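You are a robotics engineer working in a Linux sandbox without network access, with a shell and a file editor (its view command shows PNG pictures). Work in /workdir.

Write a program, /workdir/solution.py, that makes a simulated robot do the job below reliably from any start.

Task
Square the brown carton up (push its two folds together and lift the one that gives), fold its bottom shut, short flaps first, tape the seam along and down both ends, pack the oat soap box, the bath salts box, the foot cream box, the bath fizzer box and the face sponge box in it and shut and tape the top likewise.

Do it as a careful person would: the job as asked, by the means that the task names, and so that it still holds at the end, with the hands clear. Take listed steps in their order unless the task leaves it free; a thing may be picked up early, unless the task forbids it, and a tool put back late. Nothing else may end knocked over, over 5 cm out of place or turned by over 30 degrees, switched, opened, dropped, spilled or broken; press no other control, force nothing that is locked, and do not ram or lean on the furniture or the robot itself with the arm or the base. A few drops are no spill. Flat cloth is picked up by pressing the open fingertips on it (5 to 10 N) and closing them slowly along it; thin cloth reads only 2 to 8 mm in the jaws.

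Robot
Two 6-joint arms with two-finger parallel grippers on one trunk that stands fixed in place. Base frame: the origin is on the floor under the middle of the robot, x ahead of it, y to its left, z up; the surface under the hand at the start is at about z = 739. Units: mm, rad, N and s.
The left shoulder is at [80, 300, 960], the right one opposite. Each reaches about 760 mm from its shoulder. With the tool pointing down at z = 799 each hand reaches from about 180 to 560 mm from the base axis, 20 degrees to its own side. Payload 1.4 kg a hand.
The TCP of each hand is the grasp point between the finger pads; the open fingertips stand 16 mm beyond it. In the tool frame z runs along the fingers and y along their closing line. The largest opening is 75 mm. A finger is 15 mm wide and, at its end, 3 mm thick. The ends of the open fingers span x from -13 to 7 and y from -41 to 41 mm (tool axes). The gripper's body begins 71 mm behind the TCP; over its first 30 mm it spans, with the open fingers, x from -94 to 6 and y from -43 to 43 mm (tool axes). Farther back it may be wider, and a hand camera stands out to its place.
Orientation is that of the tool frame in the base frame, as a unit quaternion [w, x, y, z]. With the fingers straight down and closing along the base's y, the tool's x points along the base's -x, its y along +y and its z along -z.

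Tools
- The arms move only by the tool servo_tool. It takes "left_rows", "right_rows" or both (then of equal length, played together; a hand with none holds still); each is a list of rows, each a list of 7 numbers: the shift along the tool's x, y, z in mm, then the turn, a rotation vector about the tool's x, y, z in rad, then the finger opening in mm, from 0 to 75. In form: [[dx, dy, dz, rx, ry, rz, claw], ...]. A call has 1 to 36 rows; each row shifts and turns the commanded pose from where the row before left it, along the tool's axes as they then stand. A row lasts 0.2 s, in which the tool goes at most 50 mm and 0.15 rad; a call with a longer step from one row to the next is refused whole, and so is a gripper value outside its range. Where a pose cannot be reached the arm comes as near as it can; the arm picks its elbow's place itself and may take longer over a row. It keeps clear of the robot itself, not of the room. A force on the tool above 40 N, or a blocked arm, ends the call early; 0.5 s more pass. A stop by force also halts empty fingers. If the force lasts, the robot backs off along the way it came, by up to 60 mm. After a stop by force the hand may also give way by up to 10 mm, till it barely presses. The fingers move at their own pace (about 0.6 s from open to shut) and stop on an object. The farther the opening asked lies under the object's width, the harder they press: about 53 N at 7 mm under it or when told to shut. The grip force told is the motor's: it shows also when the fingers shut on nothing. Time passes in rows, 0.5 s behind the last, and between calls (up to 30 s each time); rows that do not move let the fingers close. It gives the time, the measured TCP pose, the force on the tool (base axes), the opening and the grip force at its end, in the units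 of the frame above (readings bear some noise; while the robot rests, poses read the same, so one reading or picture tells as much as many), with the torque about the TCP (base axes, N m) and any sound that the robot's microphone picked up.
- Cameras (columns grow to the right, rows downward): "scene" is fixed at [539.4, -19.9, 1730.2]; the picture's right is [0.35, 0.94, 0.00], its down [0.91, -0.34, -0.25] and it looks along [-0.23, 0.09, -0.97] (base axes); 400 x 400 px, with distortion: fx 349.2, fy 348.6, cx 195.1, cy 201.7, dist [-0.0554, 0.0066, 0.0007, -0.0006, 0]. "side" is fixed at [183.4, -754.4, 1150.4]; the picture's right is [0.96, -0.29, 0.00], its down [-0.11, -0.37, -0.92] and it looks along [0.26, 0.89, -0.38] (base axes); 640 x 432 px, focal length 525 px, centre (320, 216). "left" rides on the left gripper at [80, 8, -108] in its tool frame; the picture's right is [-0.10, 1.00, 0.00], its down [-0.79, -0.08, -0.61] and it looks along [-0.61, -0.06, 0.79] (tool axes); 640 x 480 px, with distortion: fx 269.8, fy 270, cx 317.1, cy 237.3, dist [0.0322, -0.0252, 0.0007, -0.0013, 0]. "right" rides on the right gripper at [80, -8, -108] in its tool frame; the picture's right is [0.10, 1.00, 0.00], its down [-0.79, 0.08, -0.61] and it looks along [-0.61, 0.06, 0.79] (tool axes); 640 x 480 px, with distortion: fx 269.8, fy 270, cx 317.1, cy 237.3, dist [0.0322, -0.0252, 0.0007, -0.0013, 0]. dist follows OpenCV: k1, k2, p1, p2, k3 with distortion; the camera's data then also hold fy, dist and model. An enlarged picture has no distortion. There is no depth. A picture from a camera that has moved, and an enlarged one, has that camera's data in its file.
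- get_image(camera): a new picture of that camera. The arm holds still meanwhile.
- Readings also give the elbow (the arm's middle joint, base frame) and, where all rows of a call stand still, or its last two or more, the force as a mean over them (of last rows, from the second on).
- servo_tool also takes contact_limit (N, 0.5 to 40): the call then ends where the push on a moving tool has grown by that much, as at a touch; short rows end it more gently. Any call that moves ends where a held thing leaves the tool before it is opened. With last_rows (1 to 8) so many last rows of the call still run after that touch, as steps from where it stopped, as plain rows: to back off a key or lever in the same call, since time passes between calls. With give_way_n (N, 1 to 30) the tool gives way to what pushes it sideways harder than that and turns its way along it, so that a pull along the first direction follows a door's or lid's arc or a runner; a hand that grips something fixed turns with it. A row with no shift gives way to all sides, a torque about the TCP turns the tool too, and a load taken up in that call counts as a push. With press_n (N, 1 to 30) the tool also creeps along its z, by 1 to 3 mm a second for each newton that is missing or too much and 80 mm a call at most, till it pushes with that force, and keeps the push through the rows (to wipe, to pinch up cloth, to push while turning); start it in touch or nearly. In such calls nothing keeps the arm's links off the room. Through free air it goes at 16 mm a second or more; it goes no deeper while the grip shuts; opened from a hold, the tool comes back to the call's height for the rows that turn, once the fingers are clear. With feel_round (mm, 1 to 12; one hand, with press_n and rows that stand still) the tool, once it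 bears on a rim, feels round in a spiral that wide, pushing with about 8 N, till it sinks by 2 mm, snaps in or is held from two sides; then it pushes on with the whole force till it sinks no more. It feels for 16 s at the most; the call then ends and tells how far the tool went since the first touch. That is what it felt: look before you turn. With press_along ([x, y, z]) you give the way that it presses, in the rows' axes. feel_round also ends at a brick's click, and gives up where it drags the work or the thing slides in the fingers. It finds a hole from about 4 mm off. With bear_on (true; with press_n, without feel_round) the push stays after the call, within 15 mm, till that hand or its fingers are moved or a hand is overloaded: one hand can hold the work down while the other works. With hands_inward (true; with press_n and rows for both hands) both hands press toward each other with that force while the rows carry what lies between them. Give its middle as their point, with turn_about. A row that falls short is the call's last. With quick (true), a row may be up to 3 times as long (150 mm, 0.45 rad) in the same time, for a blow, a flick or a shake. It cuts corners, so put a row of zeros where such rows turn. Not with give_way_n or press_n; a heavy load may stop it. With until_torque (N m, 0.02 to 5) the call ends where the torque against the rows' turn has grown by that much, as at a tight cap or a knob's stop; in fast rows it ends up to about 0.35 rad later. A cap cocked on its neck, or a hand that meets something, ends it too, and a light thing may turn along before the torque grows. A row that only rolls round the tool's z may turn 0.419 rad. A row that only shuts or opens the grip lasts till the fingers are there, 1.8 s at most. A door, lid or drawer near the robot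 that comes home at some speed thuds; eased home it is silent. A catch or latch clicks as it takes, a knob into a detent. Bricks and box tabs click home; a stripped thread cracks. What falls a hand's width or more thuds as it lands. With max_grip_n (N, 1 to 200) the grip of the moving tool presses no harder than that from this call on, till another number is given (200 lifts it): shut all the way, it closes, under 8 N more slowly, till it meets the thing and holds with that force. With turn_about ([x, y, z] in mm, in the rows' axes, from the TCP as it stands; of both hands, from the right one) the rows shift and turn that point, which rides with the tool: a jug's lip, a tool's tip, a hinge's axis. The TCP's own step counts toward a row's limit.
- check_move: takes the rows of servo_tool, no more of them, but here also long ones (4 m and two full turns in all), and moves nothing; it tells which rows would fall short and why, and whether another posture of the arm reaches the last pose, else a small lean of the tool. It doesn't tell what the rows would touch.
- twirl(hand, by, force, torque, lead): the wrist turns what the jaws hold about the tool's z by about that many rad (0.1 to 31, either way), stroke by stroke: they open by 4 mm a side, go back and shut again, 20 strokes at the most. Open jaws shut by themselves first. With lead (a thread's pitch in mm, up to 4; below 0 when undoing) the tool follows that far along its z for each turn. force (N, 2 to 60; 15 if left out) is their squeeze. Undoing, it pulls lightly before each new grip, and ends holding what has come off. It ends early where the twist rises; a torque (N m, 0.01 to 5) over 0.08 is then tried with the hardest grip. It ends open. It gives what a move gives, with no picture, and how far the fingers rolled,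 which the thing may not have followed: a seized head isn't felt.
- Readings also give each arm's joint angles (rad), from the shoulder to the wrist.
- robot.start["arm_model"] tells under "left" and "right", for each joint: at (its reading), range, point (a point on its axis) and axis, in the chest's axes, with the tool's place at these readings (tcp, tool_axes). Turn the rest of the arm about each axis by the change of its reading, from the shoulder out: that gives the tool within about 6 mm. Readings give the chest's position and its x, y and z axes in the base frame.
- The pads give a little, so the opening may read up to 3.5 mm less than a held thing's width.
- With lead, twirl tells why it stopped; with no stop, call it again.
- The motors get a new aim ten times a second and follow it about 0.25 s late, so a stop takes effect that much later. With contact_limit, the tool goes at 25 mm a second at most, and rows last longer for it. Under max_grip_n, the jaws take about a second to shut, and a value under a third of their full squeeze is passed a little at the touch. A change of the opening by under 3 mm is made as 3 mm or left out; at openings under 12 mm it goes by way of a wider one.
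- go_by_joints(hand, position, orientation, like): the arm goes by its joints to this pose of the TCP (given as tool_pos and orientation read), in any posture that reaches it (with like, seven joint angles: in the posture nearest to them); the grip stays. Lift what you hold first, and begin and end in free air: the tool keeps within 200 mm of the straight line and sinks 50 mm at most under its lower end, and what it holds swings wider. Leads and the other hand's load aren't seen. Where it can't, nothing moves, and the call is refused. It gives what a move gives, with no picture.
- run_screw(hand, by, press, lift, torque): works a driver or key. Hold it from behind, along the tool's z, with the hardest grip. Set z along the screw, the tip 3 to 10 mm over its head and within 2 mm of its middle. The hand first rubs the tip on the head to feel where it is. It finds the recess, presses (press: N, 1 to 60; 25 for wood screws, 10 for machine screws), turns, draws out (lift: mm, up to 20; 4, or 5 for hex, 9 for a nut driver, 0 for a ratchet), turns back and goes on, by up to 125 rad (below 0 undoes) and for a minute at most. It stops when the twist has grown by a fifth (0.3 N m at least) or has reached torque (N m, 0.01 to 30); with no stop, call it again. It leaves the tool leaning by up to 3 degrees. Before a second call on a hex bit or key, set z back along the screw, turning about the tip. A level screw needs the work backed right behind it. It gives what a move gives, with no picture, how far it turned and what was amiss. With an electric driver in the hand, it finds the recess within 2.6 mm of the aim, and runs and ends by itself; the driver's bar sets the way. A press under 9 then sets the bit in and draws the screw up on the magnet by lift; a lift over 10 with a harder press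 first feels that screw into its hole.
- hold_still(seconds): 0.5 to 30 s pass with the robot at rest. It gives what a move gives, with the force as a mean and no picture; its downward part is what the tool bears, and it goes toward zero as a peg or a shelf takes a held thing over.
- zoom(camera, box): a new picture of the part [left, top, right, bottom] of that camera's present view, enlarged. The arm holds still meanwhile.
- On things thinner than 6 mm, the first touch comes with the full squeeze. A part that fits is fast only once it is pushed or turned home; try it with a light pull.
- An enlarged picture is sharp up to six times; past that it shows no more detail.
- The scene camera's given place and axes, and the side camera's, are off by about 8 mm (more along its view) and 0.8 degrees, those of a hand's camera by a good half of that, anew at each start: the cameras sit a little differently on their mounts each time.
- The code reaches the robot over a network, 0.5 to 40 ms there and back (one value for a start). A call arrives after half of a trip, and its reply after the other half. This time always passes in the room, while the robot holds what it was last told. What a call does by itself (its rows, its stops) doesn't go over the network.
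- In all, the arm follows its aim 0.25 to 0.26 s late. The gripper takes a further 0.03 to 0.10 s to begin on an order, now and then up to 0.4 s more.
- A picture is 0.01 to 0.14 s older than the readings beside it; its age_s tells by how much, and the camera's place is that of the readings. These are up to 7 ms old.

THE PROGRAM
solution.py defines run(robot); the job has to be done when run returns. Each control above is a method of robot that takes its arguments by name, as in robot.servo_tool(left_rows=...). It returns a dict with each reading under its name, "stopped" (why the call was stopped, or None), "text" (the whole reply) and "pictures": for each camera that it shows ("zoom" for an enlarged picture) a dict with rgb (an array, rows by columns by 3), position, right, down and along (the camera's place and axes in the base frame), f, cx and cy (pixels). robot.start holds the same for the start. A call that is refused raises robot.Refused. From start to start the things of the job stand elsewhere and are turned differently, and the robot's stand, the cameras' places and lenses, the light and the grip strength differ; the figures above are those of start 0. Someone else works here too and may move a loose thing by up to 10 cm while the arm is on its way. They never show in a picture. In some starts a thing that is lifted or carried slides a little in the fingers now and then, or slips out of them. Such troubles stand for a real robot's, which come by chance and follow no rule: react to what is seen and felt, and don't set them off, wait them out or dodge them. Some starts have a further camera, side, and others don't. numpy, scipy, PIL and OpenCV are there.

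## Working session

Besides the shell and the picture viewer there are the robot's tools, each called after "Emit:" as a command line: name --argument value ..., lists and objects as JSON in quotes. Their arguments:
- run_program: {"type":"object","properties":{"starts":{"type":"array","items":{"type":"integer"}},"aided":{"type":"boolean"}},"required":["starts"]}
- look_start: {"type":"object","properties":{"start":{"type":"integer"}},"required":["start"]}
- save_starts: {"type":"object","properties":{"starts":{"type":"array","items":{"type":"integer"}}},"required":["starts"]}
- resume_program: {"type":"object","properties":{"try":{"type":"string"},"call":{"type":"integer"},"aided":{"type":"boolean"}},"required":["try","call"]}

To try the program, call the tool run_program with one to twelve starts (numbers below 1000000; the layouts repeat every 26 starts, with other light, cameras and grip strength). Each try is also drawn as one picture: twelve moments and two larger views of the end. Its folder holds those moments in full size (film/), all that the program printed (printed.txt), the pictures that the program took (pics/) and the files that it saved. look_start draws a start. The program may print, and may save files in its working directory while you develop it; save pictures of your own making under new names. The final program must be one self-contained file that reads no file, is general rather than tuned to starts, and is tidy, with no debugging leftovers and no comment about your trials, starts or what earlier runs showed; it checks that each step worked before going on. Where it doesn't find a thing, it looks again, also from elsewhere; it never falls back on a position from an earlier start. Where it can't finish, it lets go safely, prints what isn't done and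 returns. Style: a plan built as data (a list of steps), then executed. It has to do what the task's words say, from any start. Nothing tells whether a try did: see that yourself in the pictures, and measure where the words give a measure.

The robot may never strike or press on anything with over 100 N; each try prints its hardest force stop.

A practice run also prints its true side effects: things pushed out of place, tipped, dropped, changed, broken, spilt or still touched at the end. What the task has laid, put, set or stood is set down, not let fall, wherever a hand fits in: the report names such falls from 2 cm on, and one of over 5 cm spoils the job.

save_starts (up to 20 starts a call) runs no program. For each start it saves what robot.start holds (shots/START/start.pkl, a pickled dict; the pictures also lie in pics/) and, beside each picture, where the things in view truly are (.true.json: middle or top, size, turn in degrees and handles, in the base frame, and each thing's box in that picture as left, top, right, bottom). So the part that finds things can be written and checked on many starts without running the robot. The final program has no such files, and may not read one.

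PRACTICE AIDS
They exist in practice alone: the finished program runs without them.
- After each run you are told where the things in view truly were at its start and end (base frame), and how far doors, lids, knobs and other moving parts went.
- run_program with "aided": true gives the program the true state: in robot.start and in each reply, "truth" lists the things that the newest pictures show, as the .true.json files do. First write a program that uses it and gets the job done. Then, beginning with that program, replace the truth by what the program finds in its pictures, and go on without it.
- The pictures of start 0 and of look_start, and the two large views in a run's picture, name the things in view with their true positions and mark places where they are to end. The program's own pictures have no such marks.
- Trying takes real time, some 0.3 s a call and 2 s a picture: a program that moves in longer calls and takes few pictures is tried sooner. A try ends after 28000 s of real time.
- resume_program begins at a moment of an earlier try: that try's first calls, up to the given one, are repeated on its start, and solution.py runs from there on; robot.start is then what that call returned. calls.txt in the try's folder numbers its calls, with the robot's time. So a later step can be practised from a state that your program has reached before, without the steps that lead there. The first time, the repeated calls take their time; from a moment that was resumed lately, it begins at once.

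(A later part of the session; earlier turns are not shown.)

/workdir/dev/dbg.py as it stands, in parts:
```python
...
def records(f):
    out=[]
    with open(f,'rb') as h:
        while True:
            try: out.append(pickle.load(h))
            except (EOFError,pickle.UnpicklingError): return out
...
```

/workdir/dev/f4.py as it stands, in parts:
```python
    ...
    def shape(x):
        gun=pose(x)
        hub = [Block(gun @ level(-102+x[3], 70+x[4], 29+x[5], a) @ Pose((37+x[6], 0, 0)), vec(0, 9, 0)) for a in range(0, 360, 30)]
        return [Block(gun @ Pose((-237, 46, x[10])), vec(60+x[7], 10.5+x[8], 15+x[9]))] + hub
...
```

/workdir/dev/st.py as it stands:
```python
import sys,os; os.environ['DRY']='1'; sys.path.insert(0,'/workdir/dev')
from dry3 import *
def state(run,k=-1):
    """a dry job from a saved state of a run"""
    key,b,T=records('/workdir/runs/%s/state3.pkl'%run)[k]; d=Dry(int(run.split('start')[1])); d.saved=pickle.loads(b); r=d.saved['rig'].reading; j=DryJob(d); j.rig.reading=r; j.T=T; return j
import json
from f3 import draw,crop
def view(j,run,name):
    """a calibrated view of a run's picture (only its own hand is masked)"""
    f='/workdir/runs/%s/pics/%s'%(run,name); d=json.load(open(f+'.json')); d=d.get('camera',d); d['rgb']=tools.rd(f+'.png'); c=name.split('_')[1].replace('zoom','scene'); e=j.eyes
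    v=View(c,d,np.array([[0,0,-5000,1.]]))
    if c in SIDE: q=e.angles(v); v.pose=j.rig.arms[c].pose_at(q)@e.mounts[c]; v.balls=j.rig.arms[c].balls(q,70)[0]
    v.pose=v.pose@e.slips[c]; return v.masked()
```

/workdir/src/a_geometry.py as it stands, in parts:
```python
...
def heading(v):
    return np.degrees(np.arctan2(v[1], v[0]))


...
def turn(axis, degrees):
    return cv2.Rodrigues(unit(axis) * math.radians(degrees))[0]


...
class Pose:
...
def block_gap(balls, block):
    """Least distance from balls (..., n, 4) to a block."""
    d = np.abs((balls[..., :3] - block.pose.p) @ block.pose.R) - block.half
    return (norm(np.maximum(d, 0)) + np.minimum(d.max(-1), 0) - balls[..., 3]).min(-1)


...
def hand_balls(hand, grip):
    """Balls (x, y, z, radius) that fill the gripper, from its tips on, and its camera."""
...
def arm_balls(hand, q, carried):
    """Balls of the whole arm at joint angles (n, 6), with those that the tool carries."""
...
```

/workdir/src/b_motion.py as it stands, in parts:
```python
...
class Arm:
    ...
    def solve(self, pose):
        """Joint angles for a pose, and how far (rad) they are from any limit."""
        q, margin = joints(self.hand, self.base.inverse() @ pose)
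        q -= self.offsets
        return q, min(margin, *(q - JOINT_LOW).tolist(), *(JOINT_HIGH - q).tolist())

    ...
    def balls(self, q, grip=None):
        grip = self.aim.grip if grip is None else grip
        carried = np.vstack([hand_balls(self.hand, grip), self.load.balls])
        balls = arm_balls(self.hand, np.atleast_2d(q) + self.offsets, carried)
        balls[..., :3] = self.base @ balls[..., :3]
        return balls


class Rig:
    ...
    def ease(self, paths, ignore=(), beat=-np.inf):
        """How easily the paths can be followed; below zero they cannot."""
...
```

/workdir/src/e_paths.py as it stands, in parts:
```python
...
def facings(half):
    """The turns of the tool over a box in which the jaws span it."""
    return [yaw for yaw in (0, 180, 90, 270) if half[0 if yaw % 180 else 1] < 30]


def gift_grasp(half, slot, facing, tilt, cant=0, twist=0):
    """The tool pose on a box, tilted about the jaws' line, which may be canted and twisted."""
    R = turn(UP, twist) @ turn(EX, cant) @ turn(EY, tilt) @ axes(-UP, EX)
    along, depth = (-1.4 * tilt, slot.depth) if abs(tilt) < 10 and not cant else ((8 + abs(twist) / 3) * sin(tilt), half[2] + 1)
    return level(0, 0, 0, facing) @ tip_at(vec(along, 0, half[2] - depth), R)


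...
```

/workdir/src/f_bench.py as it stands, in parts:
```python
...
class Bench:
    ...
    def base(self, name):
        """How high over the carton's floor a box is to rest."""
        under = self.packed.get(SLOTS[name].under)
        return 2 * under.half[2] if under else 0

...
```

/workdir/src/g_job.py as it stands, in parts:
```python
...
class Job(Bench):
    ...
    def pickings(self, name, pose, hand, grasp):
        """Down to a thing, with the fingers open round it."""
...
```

View /workdir/v/a.png

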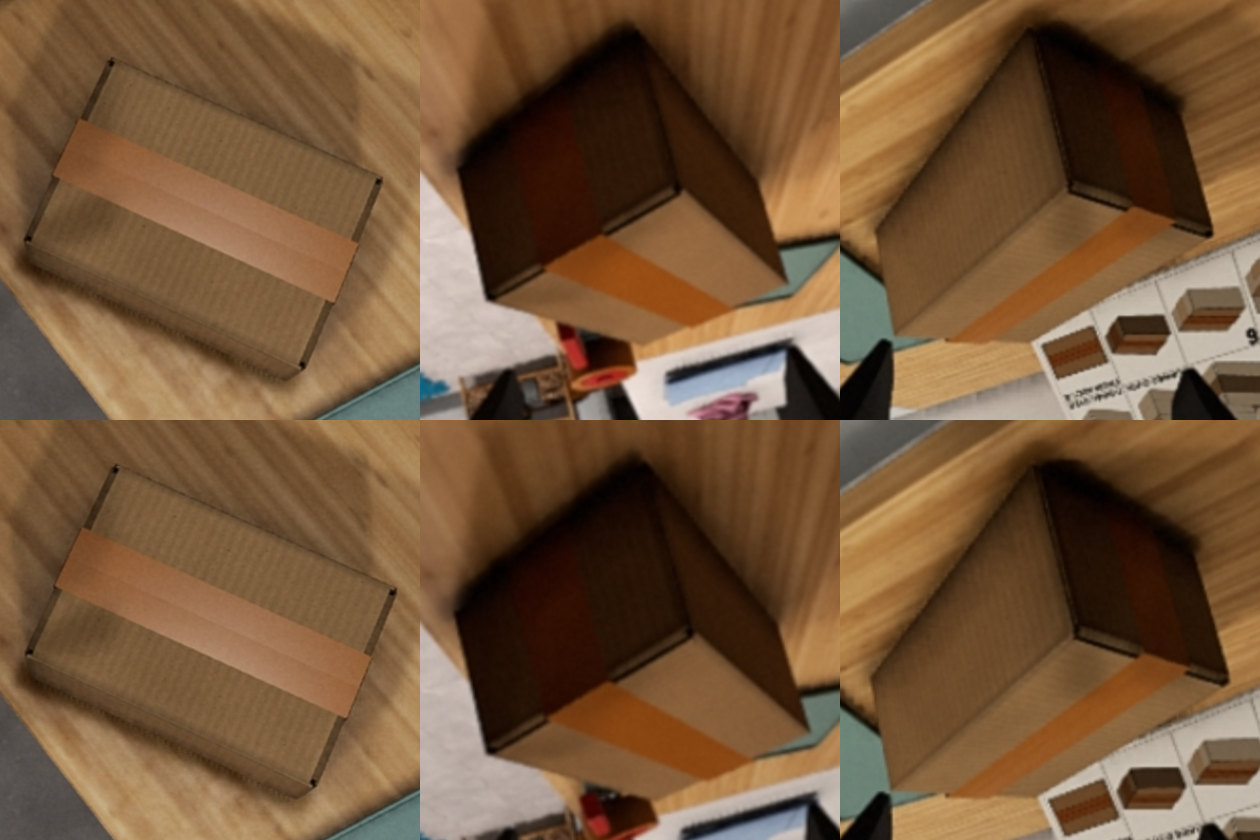

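```bash
cd /workdir && cat src/a_geometry.py; cat /tmp/dry_out.txt
```

```text
import functools
import itertools
import math
import re
from collections import namedtuple

import cv2
import numpy as np
from scipy import ndimage, optimize
from scipy.spatial.transform import Rotation

# ---------------------------------------------------------------- geometry

EX, EY, UP = np.eye(3)
ZERO = np.zeros(3)
SIDE = {"left": 1, "right": -1}
OTHER = {"left": "right", "right": "left"}


class Failed(Exception):
    """A step did not reach its goal."""


def vec(*parts):
    return np.array(parts, float)


def norm(v):
    return np.sqrt(np.square(v).sum(-1))


def unit(v):
    v = np.asarray(v, float)
    return v / norm(v)[..., None]


def cos(degrees):
    return np.cos(np.radians(degrees))


def sin(degrees):
    return np.sin(np.radians(degrees))


def heading(v):
    return np.degrees(np.arctan2(v[1], v[0]))


def wrap(degrees, period=360):
    return (degrees + period / 2) % period - period / 2


def turn(axis, degrees):
    return cv2.Rodrigues(unit(axis) * math.radians(degrees))[0]


def turn_vector(R):
    return Rotation.from_matrix(R).as_rotvec()


def axes(z, x):
    """The frame with this z whose x lies nearest to the given one."""
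    z = unit(z)
    x = unit(x - z * np.dot(x, z))
    y = z[1] * x[2] - z[2] * x[1], z[2] * x[0] - z[0] * x[2], z[0] * x[1] - z[1] * x[0]
    return np.array([x, y, z]).T


class Pose:
    def __init__(self, p=ZERO, R=np.eye(3)):
        self.p, self.R = np.array(p, float), R

    def __matmul__(self, other):
        if isinstance(other, Pose):
            return Pose(self.p + self.R @ other.p, self.R @ other.R)
        return self.p + np.asarray(other, float) @ self.R.T

    def __add__(self, shift):
        return Pose(self.p + shift, self.R)

    def inverse(self):
        return Pose(-self.R.T @ self.p, self.R.T)

    def toward(self, other, share):
        step = Rotation.from_rotvec(turn_vector(self.R.T @ other.R) * share)
        return Pose(self.p + (other.p - self.p) * share, self.R @ step.as_matrix())

    def back(self, distance):
        return self + -distance * self.R[:, 2]


def apart(a, b):
    """How far two poses lie apart, with a degree counted as 2 mm."""
    return norm(a.p - b.p) + 2 * np.degrees(norm(turn_vector(a.R.T @ b.R)))


Block = namedtuple("Block", "pose half")


def block_gap(balls, block):
    """Least distance from balls (..., n, 4) to a block."""
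    d = np.abs((balls[..., :3] - block.pose.p) @ block.pose.R) - block.half
    return (norm(np.maximum(d, 0)) + np.minimum(d.max(-1), 0) - balls[..., 3]).min(-1)


def ball_gap(a, b):
    p, q = a[..., :3], b[..., :3]
    square = (p * p).sum(-1)[..., None] + (q * q).sum(-1)[..., None, :]
    square = square - 2 * p @ np.swapaxes(q, -1, -2)
    return (np.sqrt(np.abs(square)) - a[..., None, 3] - b[..., None, :, 3]).min((-1, -2))


# ---------------------------------------------------------------- arm model

SHOULDER = vec(60, 300, 960)
UPPER_ARM, FOREARM, WRIST_LINK, ELBOW_BEND = 264, 252.2, 74, 0.24
WRIST_TO_TCP = vec(44, 0, 166.3)
TIP = vec(0, 0, 16)
FINGERTIP_BALLS, LINK_BALLS = 6, 16
JOINT_LOW = vec(-2.58, -1.535, 0.035, -1.535, 0.035, -2.059)
JOINT_HIGH = vec(3.02, 2.059, 3.054, 1.535, 3.106, 2.059)
JOINT_STIFFNESS = vec(80, 80, 80, 10, 10, 10) * 1000
ROBOT_BLOCKS = [Block(Pose((60, 0, 862)), vec(130, 425, 41)),
                Block(Pose((0, 0, 1300)), vec(45, 45, 420))]


def forward(hand, q):
    """Tool places, tool axes and link points for joint angles (..., 6)."""
    q = np.asarray(q, float)[..., None]
    s = -SIDE[hand]
    ahead = np.cos(q[..., 0, :]) * EX + s * np.sin(q[..., 0, :]) * EY
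    across = np.cos(q[..., 0, :]) * EY - s * np.sin(q[..., 0, :]) * EX

    def along(angle):
        return ahead * np.cos(angle) + UP * np.sin(angle)

    a1 = np.pi / 2 - q[..., 1, :]
    a2 = a1 - q[..., 2, :] + ELBOW_BEND
    a3 = a2 - q[..., 3, :] - ELBOW_BEND
    shoulder = SHOULDER * (1, -s, 1) + 20 * ahead
    elbow = shoulder + UPPER_ARM * along(a1)
    pitch = elbow + FOREARM * along(a2)
    link, out = along(a3), along(a3 + np.pi / 2)
    wrist = pitch + WRIST_LINK * link
    yaw, roll = q[..., 4, :] - np.pi / 2, q[..., 5, :]
    z = link * np.cos(yaw) - s * across * np.sin(yaw)
    side = across * np.cos(yaw) + s * link * np.sin(yaw)
    x = -out * np.cos(roll) + s * side * np.sin(roll)
    y = side * np.cos(roll) + s * out * np.sin(roll)
    R = np.stack([x, y, z], -1)
    return wrist + R @ WRIST_TO_TCP, R, (shoulder, elbow, pitch, wrist, along(a2 + np.pi / 2), out)


def tool_pose(hand, q):
    return Pose(*forward(hand, q)[:2])


def joints(hand, pose):
    """Joint angles for a tool pose, and a margin to the stretched and the folded arm."""
    s = -SIDE[hand]
    vx, vy, vz = (pose.p - pose.R @ WRIST_TO_TCP - SHOULDER * (1, -s, 1)).tolist()
    swing, radius = math.atan2(vy, vx), math.hypot(vx, vy)
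    ahead, across, up = (turn(UP, -math.degrees(swing)) @ pose.R).tolist()
    a3 = math.atan2(up[2], ahead[2])
    a3 -= 2 * math.pi * (a3 > 2)
    out = [u * math.cos(a3) - a * math.sin(a3) for a, u in zip(ahead, up)]
    far, high = radius - 20 - WRIST_LINK * math.cos(a3), vz - WRIST_LINK * math.sin(a3)
    span = math.hypot(far, high)
    bend = math.acos((min(max(span, 20), 514) ** 2 - UPPER_ARM ** 2 - FOREARM ** 2) / (2 * UPPER_ARM * FOREARM))
    a1 = math.atan2(high, far) + math.atan2(FOREARM * math.sin(bend),
                                            UPPER_ARM + FOREARM * math.cos(bend))
    q = vec(s * swing, math.pi / 2 - a1, bend + ELBOW_BEND, a1 - bend - a3 - ELBOW_BEND,
            math.atan2(math.hypot(ahead[2], up[2]), s * across[2]), math.atan2(s * out[1], -out[0]))
    return q, min(512 - span, radius - 90) / 150


def joint_torque(hand, q, point, force):
    """Joint torques (N mm) that put out a force at a point given in the tool frame."""
    p, R, _ = forward(hand, q + 1e-5 * np.eye(7, 6, -1))
    places = p + R @ point
    return (places[1:] - places[0]) @ force / 1e-5


@functools.lru_cache(maxsize=64)
def hand_balls(hand, grip):
    """Balls (x, y, z, radius) that fill the gripper, from its tips on, and its camera."""
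    finger = [(0, 14, 2), (0, 6, 3), (-3, -4, 4), (-2, -15, 5), (-14, -15, 5), (-2, -30, 7),
              (-18, -30, 7), (-30, -32, 6), (-3, -46, 9), (-25, -46, 9), (-48, -48, 8),
              (-5, -62, 11), (-30, -62, 11), (-55, -62, 10), (-80, -63, 9)]
    balls = [(x, s * (grip / 2 + r), z, r) for x, z, r in finger for s in (-1, 1)]
    balls += [(-44, 0, z, 31) for z in (-100, -125, -150, -175)] + [(-85, 0, -105, 14)]
    balls += [(x, y, -84, 14) for x in (-82, -57, -32, -6) for y in (-30, 0, 30)]
    balls += [(x, SIDE[hand] * x / 10, 0.12 * x - 122, 7) for x in (0, 15, 30, 45, 60)]
    return np.array(balls + [(86, 8 * SIDE[hand], -116, 16)], float)


def arm_balls(hand, q, carried):
    """Balls of the whole arm at joint angles (n, 6), with those that the tool carries."""
    p, R, (shoulder, elbow, pitch, wrist, over, out) = forward(hand, q)
    links = [(shoulder + (elbow - shoulder) * t, 40) for t in np.linspace(0.3, 1, 5)]
    links += [(elbow + (pitch - elbow) * t + 55 * (1 - t) * over, 36) for t in np.linspace(0, 1, 8)]
    links += [(wrist + 45 * out, 30), (wrist + 68 * out, 31),
              (pitch + (wrist - pitch) / 3 + 25 * out, 28)]
    centres = np.concatenate([p[:, None] + carried[:, :3] @ np.swapaxes(R, 1, 2),
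                              np.stack([c for c, _ in links], 1)], 1)
    radii = np.concatenate([carried[:, 3], [r for _, r in links]])
    return np.dstack([centres, np.broadcast_to(radii, centres.shape[:2])])
```

```bash
cd /workdir && cat src/e_paths.py; cat dev/ed.py
```

```text
from d_find import *

# ---------------------------------------------------------------- paths of the hands
# Each function gives {hand: [aims]}; the first aim of a path is clear of the work.


def tip_aim(frame, point, R, grip=0, force=ZERO, near=()):
    """An aim for the fingertips, with place, axes and force given in a frame."""
    return Aim(frame @ tip_at(vec(*point), R), grip, frame.R @ force, near)


def leaning(hand, point, lean):
    """Tool axes that point down and lean away from the hand's shoulder."""
    return turn(UP, heading(point - SHOULDER * (1, SIDE[hand], 1))) @ turn(EY, -lean) @ DOWN


def sliding(body, course, hand, point, out, force, roll, lean, tilt):
    """One of two fingertips that lead a body through some poses; it bears on a point of a side.

    The fingers' straight edge gets no hold on it unless they are tilted well over.
    """
    def aim(at, gap, lift, push):
        normal = at.R @ out
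        R = turn(np.cross(UP, normal) + 1e-9, tilt) @ leaning(hand, at @ point, lean) @ turn(UP, roll)
        near = [body._replace(pose=at @ course[0].inverse() @ body.pose)]
        return Aim(tip_at(at @ point + gap * normal + lift * UP, R), 0, -push * normal, near)

    first = [aim(course[0], *step) for step in ((30, 50, 0), (12, 0, 0), (5, 0, 0), (0, 0, 2))]
    last = [aim(course[-1], *step) for step in ((12, 0, 0), (30, 50, 0))]
    path = [aim(at, 0, 0, force) for at in course]
    if tilt > 40 or all(end.pose.R[:, 0] @ unit(end.force) < 0.6 for end in (path[0], path[-1])):
        return {hand: first + path + last}


def squaring(carton, trays, hand, along, lean, ahead, crease=9):
    """Down beside both folds, into them, up with the right one, and on till the carton is square.

    While it is flat, one right fingertip stands on the table and the other is as high as the crease;
    once it has opened, the right fingers straddle the fold and open with it. The left ones slide up
    to their fold nearly upright, as a leaning tip would dig in, and then lean away from the rising wall.
    """
    table, start = carton.flat @ Pose((8 * carton.is_flat - 75, along, -7)), 90 - carton.skew
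    first, down = (19, -4 * UP) if carton.is_flat else (5, ZERO)

    def aim(s, point, force=ZERO, angle=0):
        slant = np.interp(angle, (35, 70), (10, lean)) if s > 0 else -lean
        R = axes(vec(sin(slant), ahead + angle / 400, -cos(slant)), -EY)
        wide = crease / sin(lean) - 4 if carton.is_flat else np.interp(max(angle, start), (35, 50, 90), (34, 39, 56))
        grip = round(wide) * (s < 0)
        beside = vec(cos(lean), 0, -sin(lean)) if carton.is_flat else vec(-cos(lean), 0, 0.2 - sin(lean))
        return tip_aim(table, point + grip / 2 * beside, R, grip, force, trays)

    def corner(angle):
        return vec(112 + 150 * cos(angle), 0, 4 + 150 * sin(angle))

    def squeeze(angle):
        return np.interp(angle, (30, 50, 70, 90), (first, 8, 5.5, 4.5)) * unit(corner(angle) + (110, 0, -4))

    fold, other, push = vec(-113, 0, 2), corner(start) + (1, 0, -2), squeeze(start)
    angles = np.maximum((10, 22, 35, 50, 70, 90), start)
    if hand == "left":
        return [aim(1, fold + (-20, 0, 70)), aim(1, fold - 17 * EX, -3 * UP), aim(1, fold, vec(5, 0, -2)),
                aim(1, fold, push * EX - 3 * UP), *(aim(1, fold, squeeze(a) * EX - 2 * UP, a) for a in angles)]
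    return [aim(-1, other + (12, 0, 70)), aim(-1, other - down + vec(16, 0, 4) * (not carton.is_flat), down),
            aim(-1, other - down, down - 2 * unit(push)), aim(-1, other - down, down - push),
            *(aim(-1, corner(a), -squeeze(a), a) for a in angles)]


def overbending(flat, square):
    """Press the raised corner on, far past square, so that the creases set."""
    def aim(angle, down, left, lift=0):
        shift = flat.R @ (150 * cos(angle), 0, 150 * sin(angle) - 150 + lift)
        return Aim(square + shift, None, -flat.R @ (left, 0, down))

    return {"right": [aim(92, 15, 3), aim(105, 14, 2), aim(120, 10, 2), aim(136, 9, 2.5, 5),
                      *(aim(angle, 0, 0, 8) for angle in (135, 120, 105, 90)), aim(80, 0, 0, 60)]}


def flap_grasp(hinge, bend, swing, flip):
    """The tool pose that holds a flap by its faces; its hinge runs along x, with y into the carton."""
    z = turn(EY, swing) @ -UP
    return hinge @ Pose(ZERO, turn(EX, -bend)) @ Pose(62 * UP, axes(z, flip * np.cross(z, EY)))


def standing(first, last, hand, swing, flip):
    """Take the upper long flap of the lying carton, tip it up, carry it by that flap and set it down."""
    def aim(pose, bend, grip, weight=0):
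        return Aim(flap_grasp(pose @ Pose((0, -77, 51)), bend, swing, flip), grip, weight * UP)

    def tipped(angle):
        return first @ Pose((0, 79, -BRIM), turn(EX, angle)) @ Pose((0, -79, BRIM))

    before = aim(first + -15 * UP, -22, 70)._replace(near=Carton(first + -15 * UP, (0, 0, 0, -22)).panels()[4:8])
    path = [Aim(before.pose + first.R @ (0, -17, 42), 70), before]
    if last:
        path += [aim(first, -22, 20), aim(tipped(10), -12, 12), aim(tipped(16), -6, 0, 1), aim(tipped(22), 0, 0, 1)]
        for t in (0.25, 0.5, 0.75, 1):
            pose = tipped(22).toward(last, t)
            foot = pose.p[2] - np.abs(pose.R[2]) @ (114, 79, BRIM)
            path.append(aim(pose + (last.p[2] - BRIM + 32 - foot) * UP, 0, 0, 1.5))
        path += [aim(last, 0, 0), Aim(aim(last, 0, 0).pose.back(55), 40)]
    return {hand: path}


def creasing(carton, k, hand, swing, flip, along):
    """Pinch a flap and turn it in, which breaks its crease with no push on the carton."""
    hinge = carton.pose @ level(0, 0, 0, 90 * k) @ level((112, 77)[k % 2], along, (47, 51)[k % 2], 90)
    near, start = [panel for other, panel in enumerate(carton.panels()[4:8]) if other != k], carton.flaps[k]

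    def aim(bend, grip, off=0):
        return Aim(flap_grasp(hinge, bend, swing, flip).back(off) + off / 3 * UP, grip, ZERO, near)

    return {hand: [aim(start, 50, 36), aim(start, 50), aim(start, 0), aim(25, 0), aim(48, 0), aim(28, 0),
                   aim(28, 40), aim(28, 40, 36)]}


def short_folding(carton, hand, ahead, twist):
    """The fingertips press a creased short flap far in."""
    s, path, near = SIDE[hand], [], Carton(carton.pose).panels()[5:8:2]
    for angle in np.maximum((10, 35, 60, 80, 100, 120, 140), carton.flaps[1 - s] - 15):
        z = np.tan(np.radians([-s * 36, -np.interp(angle, (30, 100), (ahead, 0)), -45]))
        out, normal = vec(-s * sin(angle), 0, cos(angle)), vec(s * cos(angle), 0, sin(angle))
        path.append(tip_aim(carton.top, vec(110 * s, 0, -4) + 55 * out + 6 * normal, turn(UP, twist) @ axes(z, s * EX),
                            0, -min(6, 3 * len(path)) * normal, near))
    return {hand: [Aim(path[0].pose.back(35), 0), *path]}


def ridge(R):
    """The edge of the shut fingers that faces -x: its angle from upright, and its run in y for each mm of that slope."""
    corners = np.array([(x, y, -87) for x in (-78, 6) for y in (-18, 18)]) @ R.T
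    return max((heading((z, -x)), y / math.hypot(x, z)) for x, y, z in corners)


ROOFS = [(R, *ridge(R)) for R in TURNS if 56 < ridge(R)[0] < 68 and abs(ridge(R)[1]) < 1.5]


def long_folding(carton, side, along, hand, roof):
    """Fold one long flap in under the sloping side of the fingers, which keep clear of the other."""
    R, slope, run = roof
    hinge = carton.top @ level(along, 77 * side, 0, 90 * side)
    other = carton.top @ Pose((0, -77 * side, 0), turn(EX, -side * carton.flaps[2 + side])) @ Pose(37 * UP)
    near = [Block(other, vec(110, 2, 38)), Block(carton.pose, vec(114, 79, 47))]

    def aim(angle, force):
        out, face = vec(-sin(angle), 0, cos(angle)), max(angle, slope)
        point, normal = 45 * out, vec(cos(face), 0, sin(face))
        if angle < slope:
            point = 75 * out + np.interp(angle, (0, 55), (20, 30)) * vec(sin(slope), 0, -cos(slope))
        return tip_aim(hinge, point + 5 * normal - 22 * run * EY, R, 0, -force * unit(normal + 0.7 * UP),
                       near if angle < 80 else near[:1])

    start = max(18, carton.flaps[2 - side] - 4)
    path = [aim(*step) for step in ((start, 0), (40, 4), (55, 5), (70, 8), (88, 13), (60, 0))]
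    return {hand: [Aim(path[0].pose + 60 * UP, 0), *path, Aim(path[-1].pose + hinge.R @ (25, 0, 70), 0)]}


def holding(carton, lean):
    """One open finger on each long flap presses both shut."""
    top, middle = carton.top, np.clip(37.5 * (sin(carton.flaps[3]) - sin(carton.flaps[1])), -6, 6)
    R = axes(vec(-sin(lean), 0, -cos(lean)), EX)
    course = ((1, 100, 75, 0), (1, 66, 75, 0), (1, 45, 75, 3), (0.5, 25, 65, 8), (0, 4, 50, 17))
    return {"left": [tip_aim(top, (55, share * middle, z), R, grip, -force * UP)
                     for share, z, grip, force in course]}


def steadying(top, R, along):
    """The left fingertips press on the far edge of the shut carton, beside the gun's way."""
    near = [Block(top @ Pose(-51 * UP), vec(114, 79, 52))]
    course = (((along, -105, 50), 0), ((along, -56, 20), 0), ((along, -56, 5), 15))
    return {"left": [tip_aim(top, point, R, 0, -force * UP, near) for point, force in course]}


GUN_BALLS = np.array([(0, 0, z, 13) for z in (-18, 0, 18)] + [(-12, 22, z, 10) for z in (-18, 18)]
                     + [(HUB[0] + 29 * cos(a), HUB[1] + 29 * sin(a), 0, 28) for a in range(0, 360, 45)]
                     + [(-45, 12, 0, 26)] + [(x, HANDLE[1], 0, 17) for x in range(-170, -290, -28)], float)


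def gun_blocks(gun):
    return {"tape gun": Block(gun @ Pose((-75, 51, 0)), vec(87, 64, 29)),
            "handle": Block(gun @ Pose(HANDLE), vec(63, 11, 16))}


def gun_grasp(lean, flip):
    return Pose((-202 - 9 * flip, HANDLE[1], 0), axes(vec(sin(lean), 0, -cos(lean)), -flip * EX))


TAPING_GRASP = gun_grasp(8, -1)


Stroke = namedtuple("Stroke", "first last normal")
Stroke.__doc__ = "A run of the roller's middle between two (x, z, lean of the gun) over a face of the carton."
STRIP = [Stroke((-126, -48, 5), (-126, -6, 5), -EX), Stroke((-102, 15, 5), (-10, 15, 5), UP),
         Stroke((-18, 15, 5), (103, 15, 56), UP), Stroke((126, -12, 56), (126, -48, 56), EX)]
READY, TEAR = vec(-156, -54, 5), vec(150, 45, 56)


def gun_aim(top, place, grasp=TAPING_GRASP, force=ZERO):
    x, z, lean = place
    gun = Pose((x, 0, z), axes(EY, vec(-sin(lean), 0, -cos(lean))))
    return Aim(top @ gun @ grasp, 0, top.R @ force)


Slot = namedtuple("Slot", "side under gap depth")
Slot.__doc__ = """Where a box goes: toward which long wall, and on which other box;
how far over that it is let go, and how far down its sides the fingers reach."""
SLOTS = {"bath salts box": Slot(-1, None, 10, 26), "oat soap box": Slot(1, None, 12, 21),
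         "foot cream box": Slot(0, None, 14, 16), "face sponge box": Slot(-1, "bath salts box", 7, 19),
         "bath fizzer box": Slot(1, "oat soap box", 7, 24)}
FLOOR, BRIM = -45, 126
PACKER = "left"
GENTLY = 28


def facings(half):
    """The turns of the tool over a box in which the jaws span it."""
    return [yaw for yaw in (0, 180, 90, 270) if half[0 if yaw % 180 else 1] < 30]


def gift_grasp(half, slot, facing, tilt, cant=0, twist=0):
    """The tool pose on a box, tilted about the jaws' line, which may be canted and twisted."""
    R = turn(UP, twist) @ turn(EX, cant) @ turn(EY, tilt) @ axes(-UP, EX)
    along, depth = (-1.4 * tilt, slot.depth) if abs(tilt) < 10 and not cant else ((8 + abs(twist) / 3) * sin(tilt), half[2] + 1)
    return level(0, 0, 0, facing) @ tip_at(vec(along, 0, half[2] - depth), R)


def squared(grasp):
    """A grasp after the shutting jaws have turned the thing square to them."""
    line = grasp.R[:, 1]
    return Pose(ZERO, Rotation.from_rotvec(np.cross(line, np.round(0.7 * line))).as_matrix()) @ grasp


def load(name, half, grasp):
    """The load that the tape gun is, or a box of this half size."""
    thing = grasp.inverse()
    if name in GIFTS:
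        corners = thing @ np.array(list(itertools.product(*zip(8 - half, half - 8))))
        return Load((name,), grasp, np.column_stack([corners, np.full(8, 10)]), 1, thing.p, TIP)
    balls = np.column_stack([thing @ GUN_BALLS[:, :3], GUN_BALLS[:, 3]])
    return Load((name, "handle"), grasp, balls, 4.6, thing @ (-125, 45, -3), thing.p)


def entering(carton, pose, hang, entry):
    """Down between the flaps to a tool pose in the carton; over them the tool leans outward by entry."""
    near = [Block(at, half + (2, 3, 0)) for at, half in carton.panels()[:8]]

    def aim(z, inward, lean):
        at = carton.pose @ (pose + (0, -inward * pose.p[1], z - pose.p[2]))
        return Aim(Pose(at.p, leaning(PACKER, at.p, lean) @ leaning(PACKER, at.p, 0).T @ at.R), 0, ZERO, near)

    return {PACKER: [aim(BRIM + hang + 22, 0.3, entry), aim(BRIM - 5, 0.3, 0.6 * entry),
                     aim(BRIM - 55, 0.3, 0.15 * entry), aim(pose.p[2] + 28, 0, 0), aim(pose.p[2], 0, 0)]}


def placing(carton, half, slot, base, lean, tilt, yaw, entry):
    box = Pose((0, slot.side * (24 + 1.15 * lean), FLOOR + base + slot.gap + half[2]),
               turn(EX, slot.side * lean) @ turn(UP, yaw))
    return entering(carton, box @ gift_grasp(half, slot, 0, tilt), 2 * half[2] + half[0] * sin(entry), entry)


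def spreading(carton, across, yaw, entry):
    """The shut fingers go down between the two outer boxes."""
    return entering(carton, tip_at(vec(0, across, FLOOR + 23), turn(UP, yaw) @ DOWN), 20, entry)
def sub(f,*pairs):
    f='/workdir/'+(f if '/' in f else __import__('glob').glob('src/'+f+'_*.py',root_dir='/workdir')[0]); s=open(f).read()
    for a,b in zip(pairs[::2],pairs[1::2]):
        if isinstance(a,tuple): i=s.index(a[0]); a=s[i:s.index(a[1],i)]
        assert a in s,a
        s=s.replace(a,b)
    open(f,'w').write(s)
```

```bash
cd /workdir && cat /tmp/dry_out.txt; echo; cat > /tmp/t19.py <<'E'
import sys; sys.path.insert(0,'/workdir/dev')
from st import *
S=records('/workdir/runs/089_start19/state3.pkl'); print([s[0] for s in S])
j=state('089_start19',[i for i,s in enumerate(S)][10])
name='oat soap box'
print(j.rig.blocks.keys())
pose,half=j.rig.blocks[name]
print(pose.p,heading(pose.R[:,0]),half)
grasps=[(sl,f,gift_grasp(half,SLOTS[name],f,*sl)) for sl in SLANTS for f in facings(half)]
n=0
for sl,f,g in grasps:
    P=j.pickings(name,pose,'left',g)
    e=j.rig.ease(P,(*j.rig.blocks,'other arm'))
    if e>0.05:
        a=j.rig.arms['left']; q=[a.solve(x.pose)[0] for x in P['left']]
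        b=a.balls(q,P['left'][0].grip)
        gg=[block_gap(b[:,[k]],ROBOT_BLOCKS[0]).min() for k in range(b.shape[1])]
        print(sl,f,round(e,2),(pose@g).R[:,2].round(2),(pose@g).R[:,0].round(2),np.round(q[-1],2),'deck',round(min(gg)),np.argmin(gg)-b.shape[1],b[-1,np.argmin(gg)].round()); n+=1
        if n>14: break
E
python3 /tmp/t19.py; grep -n "meet the robot" runs/08[5-9]*/log.txt | cut -c1-150 | head -20
```

```text
[(1.1, 241.0, 374.1, 974.7, 272.5, 29.3, 953.4), (99.1, 239.9, 280.1, 1038.3, 238.5, -281.4, 1036.9), (159.7, 287.8, 312.1, 975.0, 355.4, -149.7, 988.4), (208.2, 254.5, 350.7, 1005.7, 319.5, -102.4, 1017.4), (267.7, 238.8, 281.7, 1041.2, 327.1, -74.1, 1075.1), (518.9, 240.5, 281.2, 1038.9, 274.8, -106.0, 1073.6), (714.6, 339.6, 236.1, 1060.7, 336.7, -206.7, 1087.2), (944.5, 338.3, 232.5, 1060.0, 338.3, -209.2, 1088.3), (1104.5, 419.4, 293.1, 974.0, 455.8, -152.4, 997.1), (1160.5, 297.1, 303.9, 976.7, 388.1, -134.1, 991.2), (1193.1, 531.1, 117.4, 982.3, 240.0, -282.7, 1042.8)]
dict_keys(['table', 'leaflet', 'wall', 'tape gun', 'handle', 'tape tray', 'gift tray', 'oat soap box', 'foot cream box', 'bath fizzer box', 'face sponge box', 'carton'])
[165.3 469.1 764.5] 121.93348940142819 [41. 26. 16.]
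(0, -10, 0) 180 0.24 [-0.1 -0.1 -1. ] [ 0.5 -0.8  0. ] [-1.1  0.3  2.4  0.6  1.6  1.1] deck 14 -18 [211. 427. 893.   7.]
(0, -10, 12) 180 0.22 [-0.1 -0.1 -1. ] [ 0.7 -0.7  0. ] [-1.1  0.3  2.4  0.7  1.6  1.2] deck 13 -52 [138. 447. 833.   9.]
(0, -20, 0) 180 0.09 [-0.3 -0.2 -0.9] [ 0.5 -0.8  0. ] [-1.   0.5  2.2  0.8  1.7  1.1] deck 25 -58 [142. 457. 822.   7.]
(15, -20, 0) 180 0.09 [-0.4  0.  -0.9] [ 0.4 -0.9 -0.2] [-0.9  0.4  2.3  0.8  1.9  1.3] deck 7 -46 [158. 444. 852.  11.]
(0, -10, 24) 180 0.07 [-0.1 -0.1 -1. ] [ 0.8 -0.6  0. ] [-1.2  0.3  2.4  0.7  1.6  1.4] deck 8 -46 [142. 444. 849.  11.]
(0, -20, 12) 180 0.09 [-0.2 -0.2 -0.9] [ 0.7 -0.7  0. ] [-1.1  0.5  2.2  0.8  1.7  1.3] deck 20 -58 [145. 452. 822.   7.]
(0, -20, -12) 180 0.09 [-0.3 -0.1 -0.9] [ 0.3 -0.9  0. ] [-1.   0.5  2.2  0.8  1.8  1. ] deck 24 -17 [230. 401. 890.  16.]
(15, -20, 12) 180 0.09 [-0.4 -0.  -0.9] [ 0.6 -0.8 -0.2] [-0.9  0.4  2.3  0.8  1.9  1.5] deck 6 -46 [164. 442. 852.  11.]
(15, -20, -12) 180 0.09 [-0.4  0.1 -0.9] [ 0.2 -0.9 -0.2] [-0.8  0.4  2.3  0.7  1.9  1.1] deck 7 -46 [154. 445. 852.  11.]
(0, -20, -24) 180 0.09 [-0.3 -0.1 -0.9] [ 0.1 -1.   0. ] [-0.9  0.5  2.2  0.8  1.8  0.8] deck 8 -17 [214. 389. 890.  16.]
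(15, -20, 24) 180 0.08 [-0.4 -0.1 -0.9] [ 0.8 -0.6 -0.2] [-1.   0.4  2.2  0.9  1.8  1.6] deck 5 -46 [169. 441. 852.  11.]
(15, -20, -24) 180 0.07 [-0.4  0.2 -0.9] [ 0.1 -1.  -0.2] [-0.8  0.3  2.4  0.6  2.   0.9] deck 4 -23 [176. 446. 866.  14.]
runs/085_start11/log.txt:20:  >> right hand out of reach, approached as far as the arm can: row 1 (row 1: the arm would meet the robot's body; short b
runs/085_start11/log.txt:30:  >> right hand out of reach, approached as far as the arm can: row 8 (row 8: the arm would meet the robot's body; short b
runs/085_start14/log.txt:3:  >> left hand out of reach, approached as far as the arm can: row 26 (row 26: the arm would meet the robot's body; short b
runs/085_start14/log.txt:27:  >> right hand out of reach, approached as far as the arm can: row 28 (row 28: the arm would meet the robot's body; short
runs/085_start14/log.txt:32:  >> right hand out of reach, approached as far as the arm can: row 2 (row 2: the arm would meet the robot's body; short b
runs/085_start20/log.txt:12:  >> right hand out of reach, approached as far as the arm can: row 3 (row 3: the arm would meet the robot's body; short b
runs/085_start20/log.txt:13:  >> right hand out of reach, approached as far as the arm can: row 1 (row 1: the arm would meet the robot's body; short b
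runs/085_start22/log.txt:180:  >> right hand out of reach, approached as far as the arm can: row 10 (row 10: the arm would meet the robot's body; shor
runs/088_start19/log.txt:22:  >> left hand out of reach, approached as far as the arm can: row 6 (row 6: the arm would meet the robot's body; short by
runs/088_start19/log.txt:24:  >> left hand out of reach, approached as far as the arm can: row 1 (row 1: the arm would meet the robot's body; short by
runs/088_start19/log.txt:34:  >> left hand out of reach, approached as far as the arm can: row 11 (row 11: the arm would meet the robot's body; short 
runs/089_start19/log.txt:175:  >> left hand out of reach, approached as far as the arm can: row 4 (row 4: the arm would meet the robot's body; short b
runs/089_start19/log.txt:176:  >> left hand out of reach, approached as far as the arm can: row 1 (row 1: the arm would meet the robot's body; short b
```

```bash
cd /workdir && ps aux | grep dry3 | head; cat /tmp/dry_out.txt; cat >> /tmp/t19.py <<'E'
a=j.rig.arms['left']; print('offsets',np.degrees(a.offsets).round(1),a.base.p)
for sl,f in (((0,-10,0),180),((0,-20,0),180),((0,-20,-12),180)):
    g=gift_grasp(half,SLOTS[name],f,*sl)
    P=j.pickings(name,Pose((163,468,764.5),turn(UP,126)),'left',g)['left']
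    q=np.array([a.solve(x.pose)[0] for x in P])
    b=arm_balls('left',q,hand_balls('left',P[0].grip)); bt=a.balls(q,P[0].grip)
    for i in range(3):
        gg=[block_gap(b[i,[k]],ROBOT_BLOCKS[0]) for k in range(b.shape[1])]
        print(sl,i,round(min(gg)),b[i,np.argmin(gg)].round(),'true',block_gap(bt[i],ROBOT_BLOCKS[0]).round(), 'shoulder', block_gap(b[i,:-LINK_BALLS], Block(Pose(SHOULDER), vec(55, 55, 55))).round())
E
python3 /tmp/t19.py | tail -10; sed -n 175,176p runs/089_start19/log.txt
```

```text
agent    16689  0.0  0.0   4320  2656 ?        S    11:37   0:00 grep dry3
offsets [ 0.2  0.3  0.3 -2.6  1.1 -0.8] [ 2.   1.4 -0.2]
(0, -10, 0) 0 14 [144. 442. 854.   3.] true 19.0 shoulder 89.0
(0, -10, 0) 1 13 [142. 447. 868.   9.] true 17.0 shoulder 89.0
(0, -10, 0) 2 11 [140. 445. 835.   9.] true 15.0 shoulder 99.0
(0, -20, 0) 0 20 [150. 447. 853.   2.] true 27.0 shoulder 103.0
(0, -20, 0) 1 16 [146. 444. 823.   3.] true 23.0 shoulder 104.0
(0, -20, 0) 2 18 [147. 450. 826.   7.] true 22.0 shoulder 108.0
(0, -20, -12) 0 24 [146. 451. 853.   2.] true 31.0 shoulder 105.0
(0, -20, -12) 1 22 [142. 450. 823.   3.] true 28.0 shoulder 106.0
(0, -20, -12) 2 22 [144. 454. 825.   7.] true 26.0 shoulder 111.0
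  >> left hand out of reach, approached as far as the arm can: row 4 (row 4: the arm would meet the robot's body; short by 8.0 mm and 0.017 rad)
  >> left hand out of reach, approached as far as the arm can: row 1 (row 1: the arm would meet the robot's body; short by 8.0 mm and 0.0 rad)
```

```bash
cd /workdir && sleep 75; cat /tmp/dry_out.txt; echo; sed -n 1,22p src/d_find.py; sed -n '/^def spot/,/^class Carton/p' src/d_find.py
```

```text
slides 0 
##### 2 [8] slide 0.01 (520,-49/61 [117.   0.  10.] ((-75 40 45) (0 40 30))); slides 8 
##### 21 
from c_vision import *

# ---------------------------------------------------------------- finding things

GIFTS = {"oat soap box": vec(82, 52, 32), "bath salts box": vec(90, 50, 38), "foot cream box": vec(115, 36, 32),
         "bath fizzer box": vec(50, 50, 40), "face sponge box": vec(55, 45, 30)}
NEAR, FAR = 48, 160
FLUTE = 7.63
HUB, HANDLE = vec(-105, 60, 26), vec(-230, 33, 0)
# Colours in light and in shade, as the logarithms of red (real) and blue (imaginary) over green.
PALETTE = {"oat soap box": (0.08 - 0.48j, 0.18 - 0.63j, 0.27 - 0.8j),
           "bath salts box": (-0.33, -0.6 - 0.02j),
           "foot cream box": (0.05 + 0.2j, 0.25 + 0.4j),
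           "bath fizzer box": (0.45 - 0.35j, 0.53 - 0.2j, 0.58 - 0.45j, 0.66 - 0.58j),
           "face sponge box": (-0.21 - 0.26j, -0.38 - 0.37j),
           "tape gun": (0.4, 0.75 - 0.05j, 1 - 0.1j),
           "wood": (0.17 - 0.31j, 0.26 - 0.44j, 0.35 - 0.47j),
           "tape": (0.43 - 0.68j, 0.55 - 0.83j),
           "tray": (-0.15 - 0.08j, -0.07 - 0.14j),
           "other": (0, 0.08 - 0.12j, 0.22 - 0.15j, 0.31 - 0.22j)}


def spot(views, tint, area, height, size, screens=()):
    """Where over an area most of a tint is seen at a height, and how much."""
    points = area.pose @ ground(-area.half, area.half, area.half[2] + height, 5)
    like = ndimage.uniform_filter(consensus(views, tint, points, screens)[0], int(size / 5))
    return points.reshape(-1, 3)[like.argmax()], like.max()


def find_gift(views, area, name, sizes, tray, screens):
    """A box that lies on an area, on the tray where there is one; the first of its sizes is the likeliest."""
    place, amount = spot(views, name, area, 4 + sizes[0][2] / 2, 30, screens)
    on_tray = not tray or (np.abs(tray.pose.inverse() @ place) < tray.half + 8)[:2].all()
    found, least = None, 0.25
    for size in sizes if amount > 0.3 else ():
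        guess = Pose(place + (7 * on_tray - 4 + (size - sizes[0])[2] / 2) * UP)
        pose, support = Tracer(views, name, screens).locate(solid(size), guess, 60, range(0, 180, 10))
        find_gift.support = support  # DEV
        if support > least:
            found, least = Block(pose, size / 2), support + 0.04
    return found


def find_gun(views, table, guess=None):
    """The tape gun, near a guess or anywhere on the table."""
    if guess:
        rough, reach, yaws, least = guess @ Pose(HUB), 36, range(-15, 16, 3), 0.55
    else:
        place, amount = spot(views, "tape gun", table, 35 + HUB[2], 55)
        rough, reach, yaws, least = Pose(place), 12, range(-180, 180, 3), 0.25 if amount > 0.4 else 1
    hub, support = Tracer(views, "tape gun").locate(lambda hub: gun_shape(hub @ Pose(-HUB)), rough, reach, yaws)
    find_gun.support = support  # DEV
    return hub @ Pose(-HUB) if support > least else None


def find_tray(views, size, guess):
    pose, _ = Tracer(views, "wood").locate(solid(size), guess, 48, range(0, 180, 4))
    return solid(size)(pose)[0]


def find_leaflet(views, table):
    sheet = solid((298, 420, 0))
    guess = table.pose @ Pose(table.half * (-1, 1, 1) + (500, -550, 130), turn(EY, -60))
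    for reach, swing in ((80, 12), (200, 40)):
        pose, support = Tracer(views).locate(sheet, guess, reach, range(-swing, swing + 1, 4), 10)
        if support > 0.55:
            break
    return Block(pose.back(25), vec(150, 212, 28))


def flat_shape(flat):
    """The flat carton and the two slots between its upper flaps."""
    slots = [Block(flat @ Pose((-35, s * 88, 4)), 37 * EY) for s in (-1, 1)]
    return [Block(flat, vec(186, 126, 4))] + slots


class Carton(namedtuple("Carton", "pose flaps below skew", defaults=((0,) * 4, 0, 0))):
```

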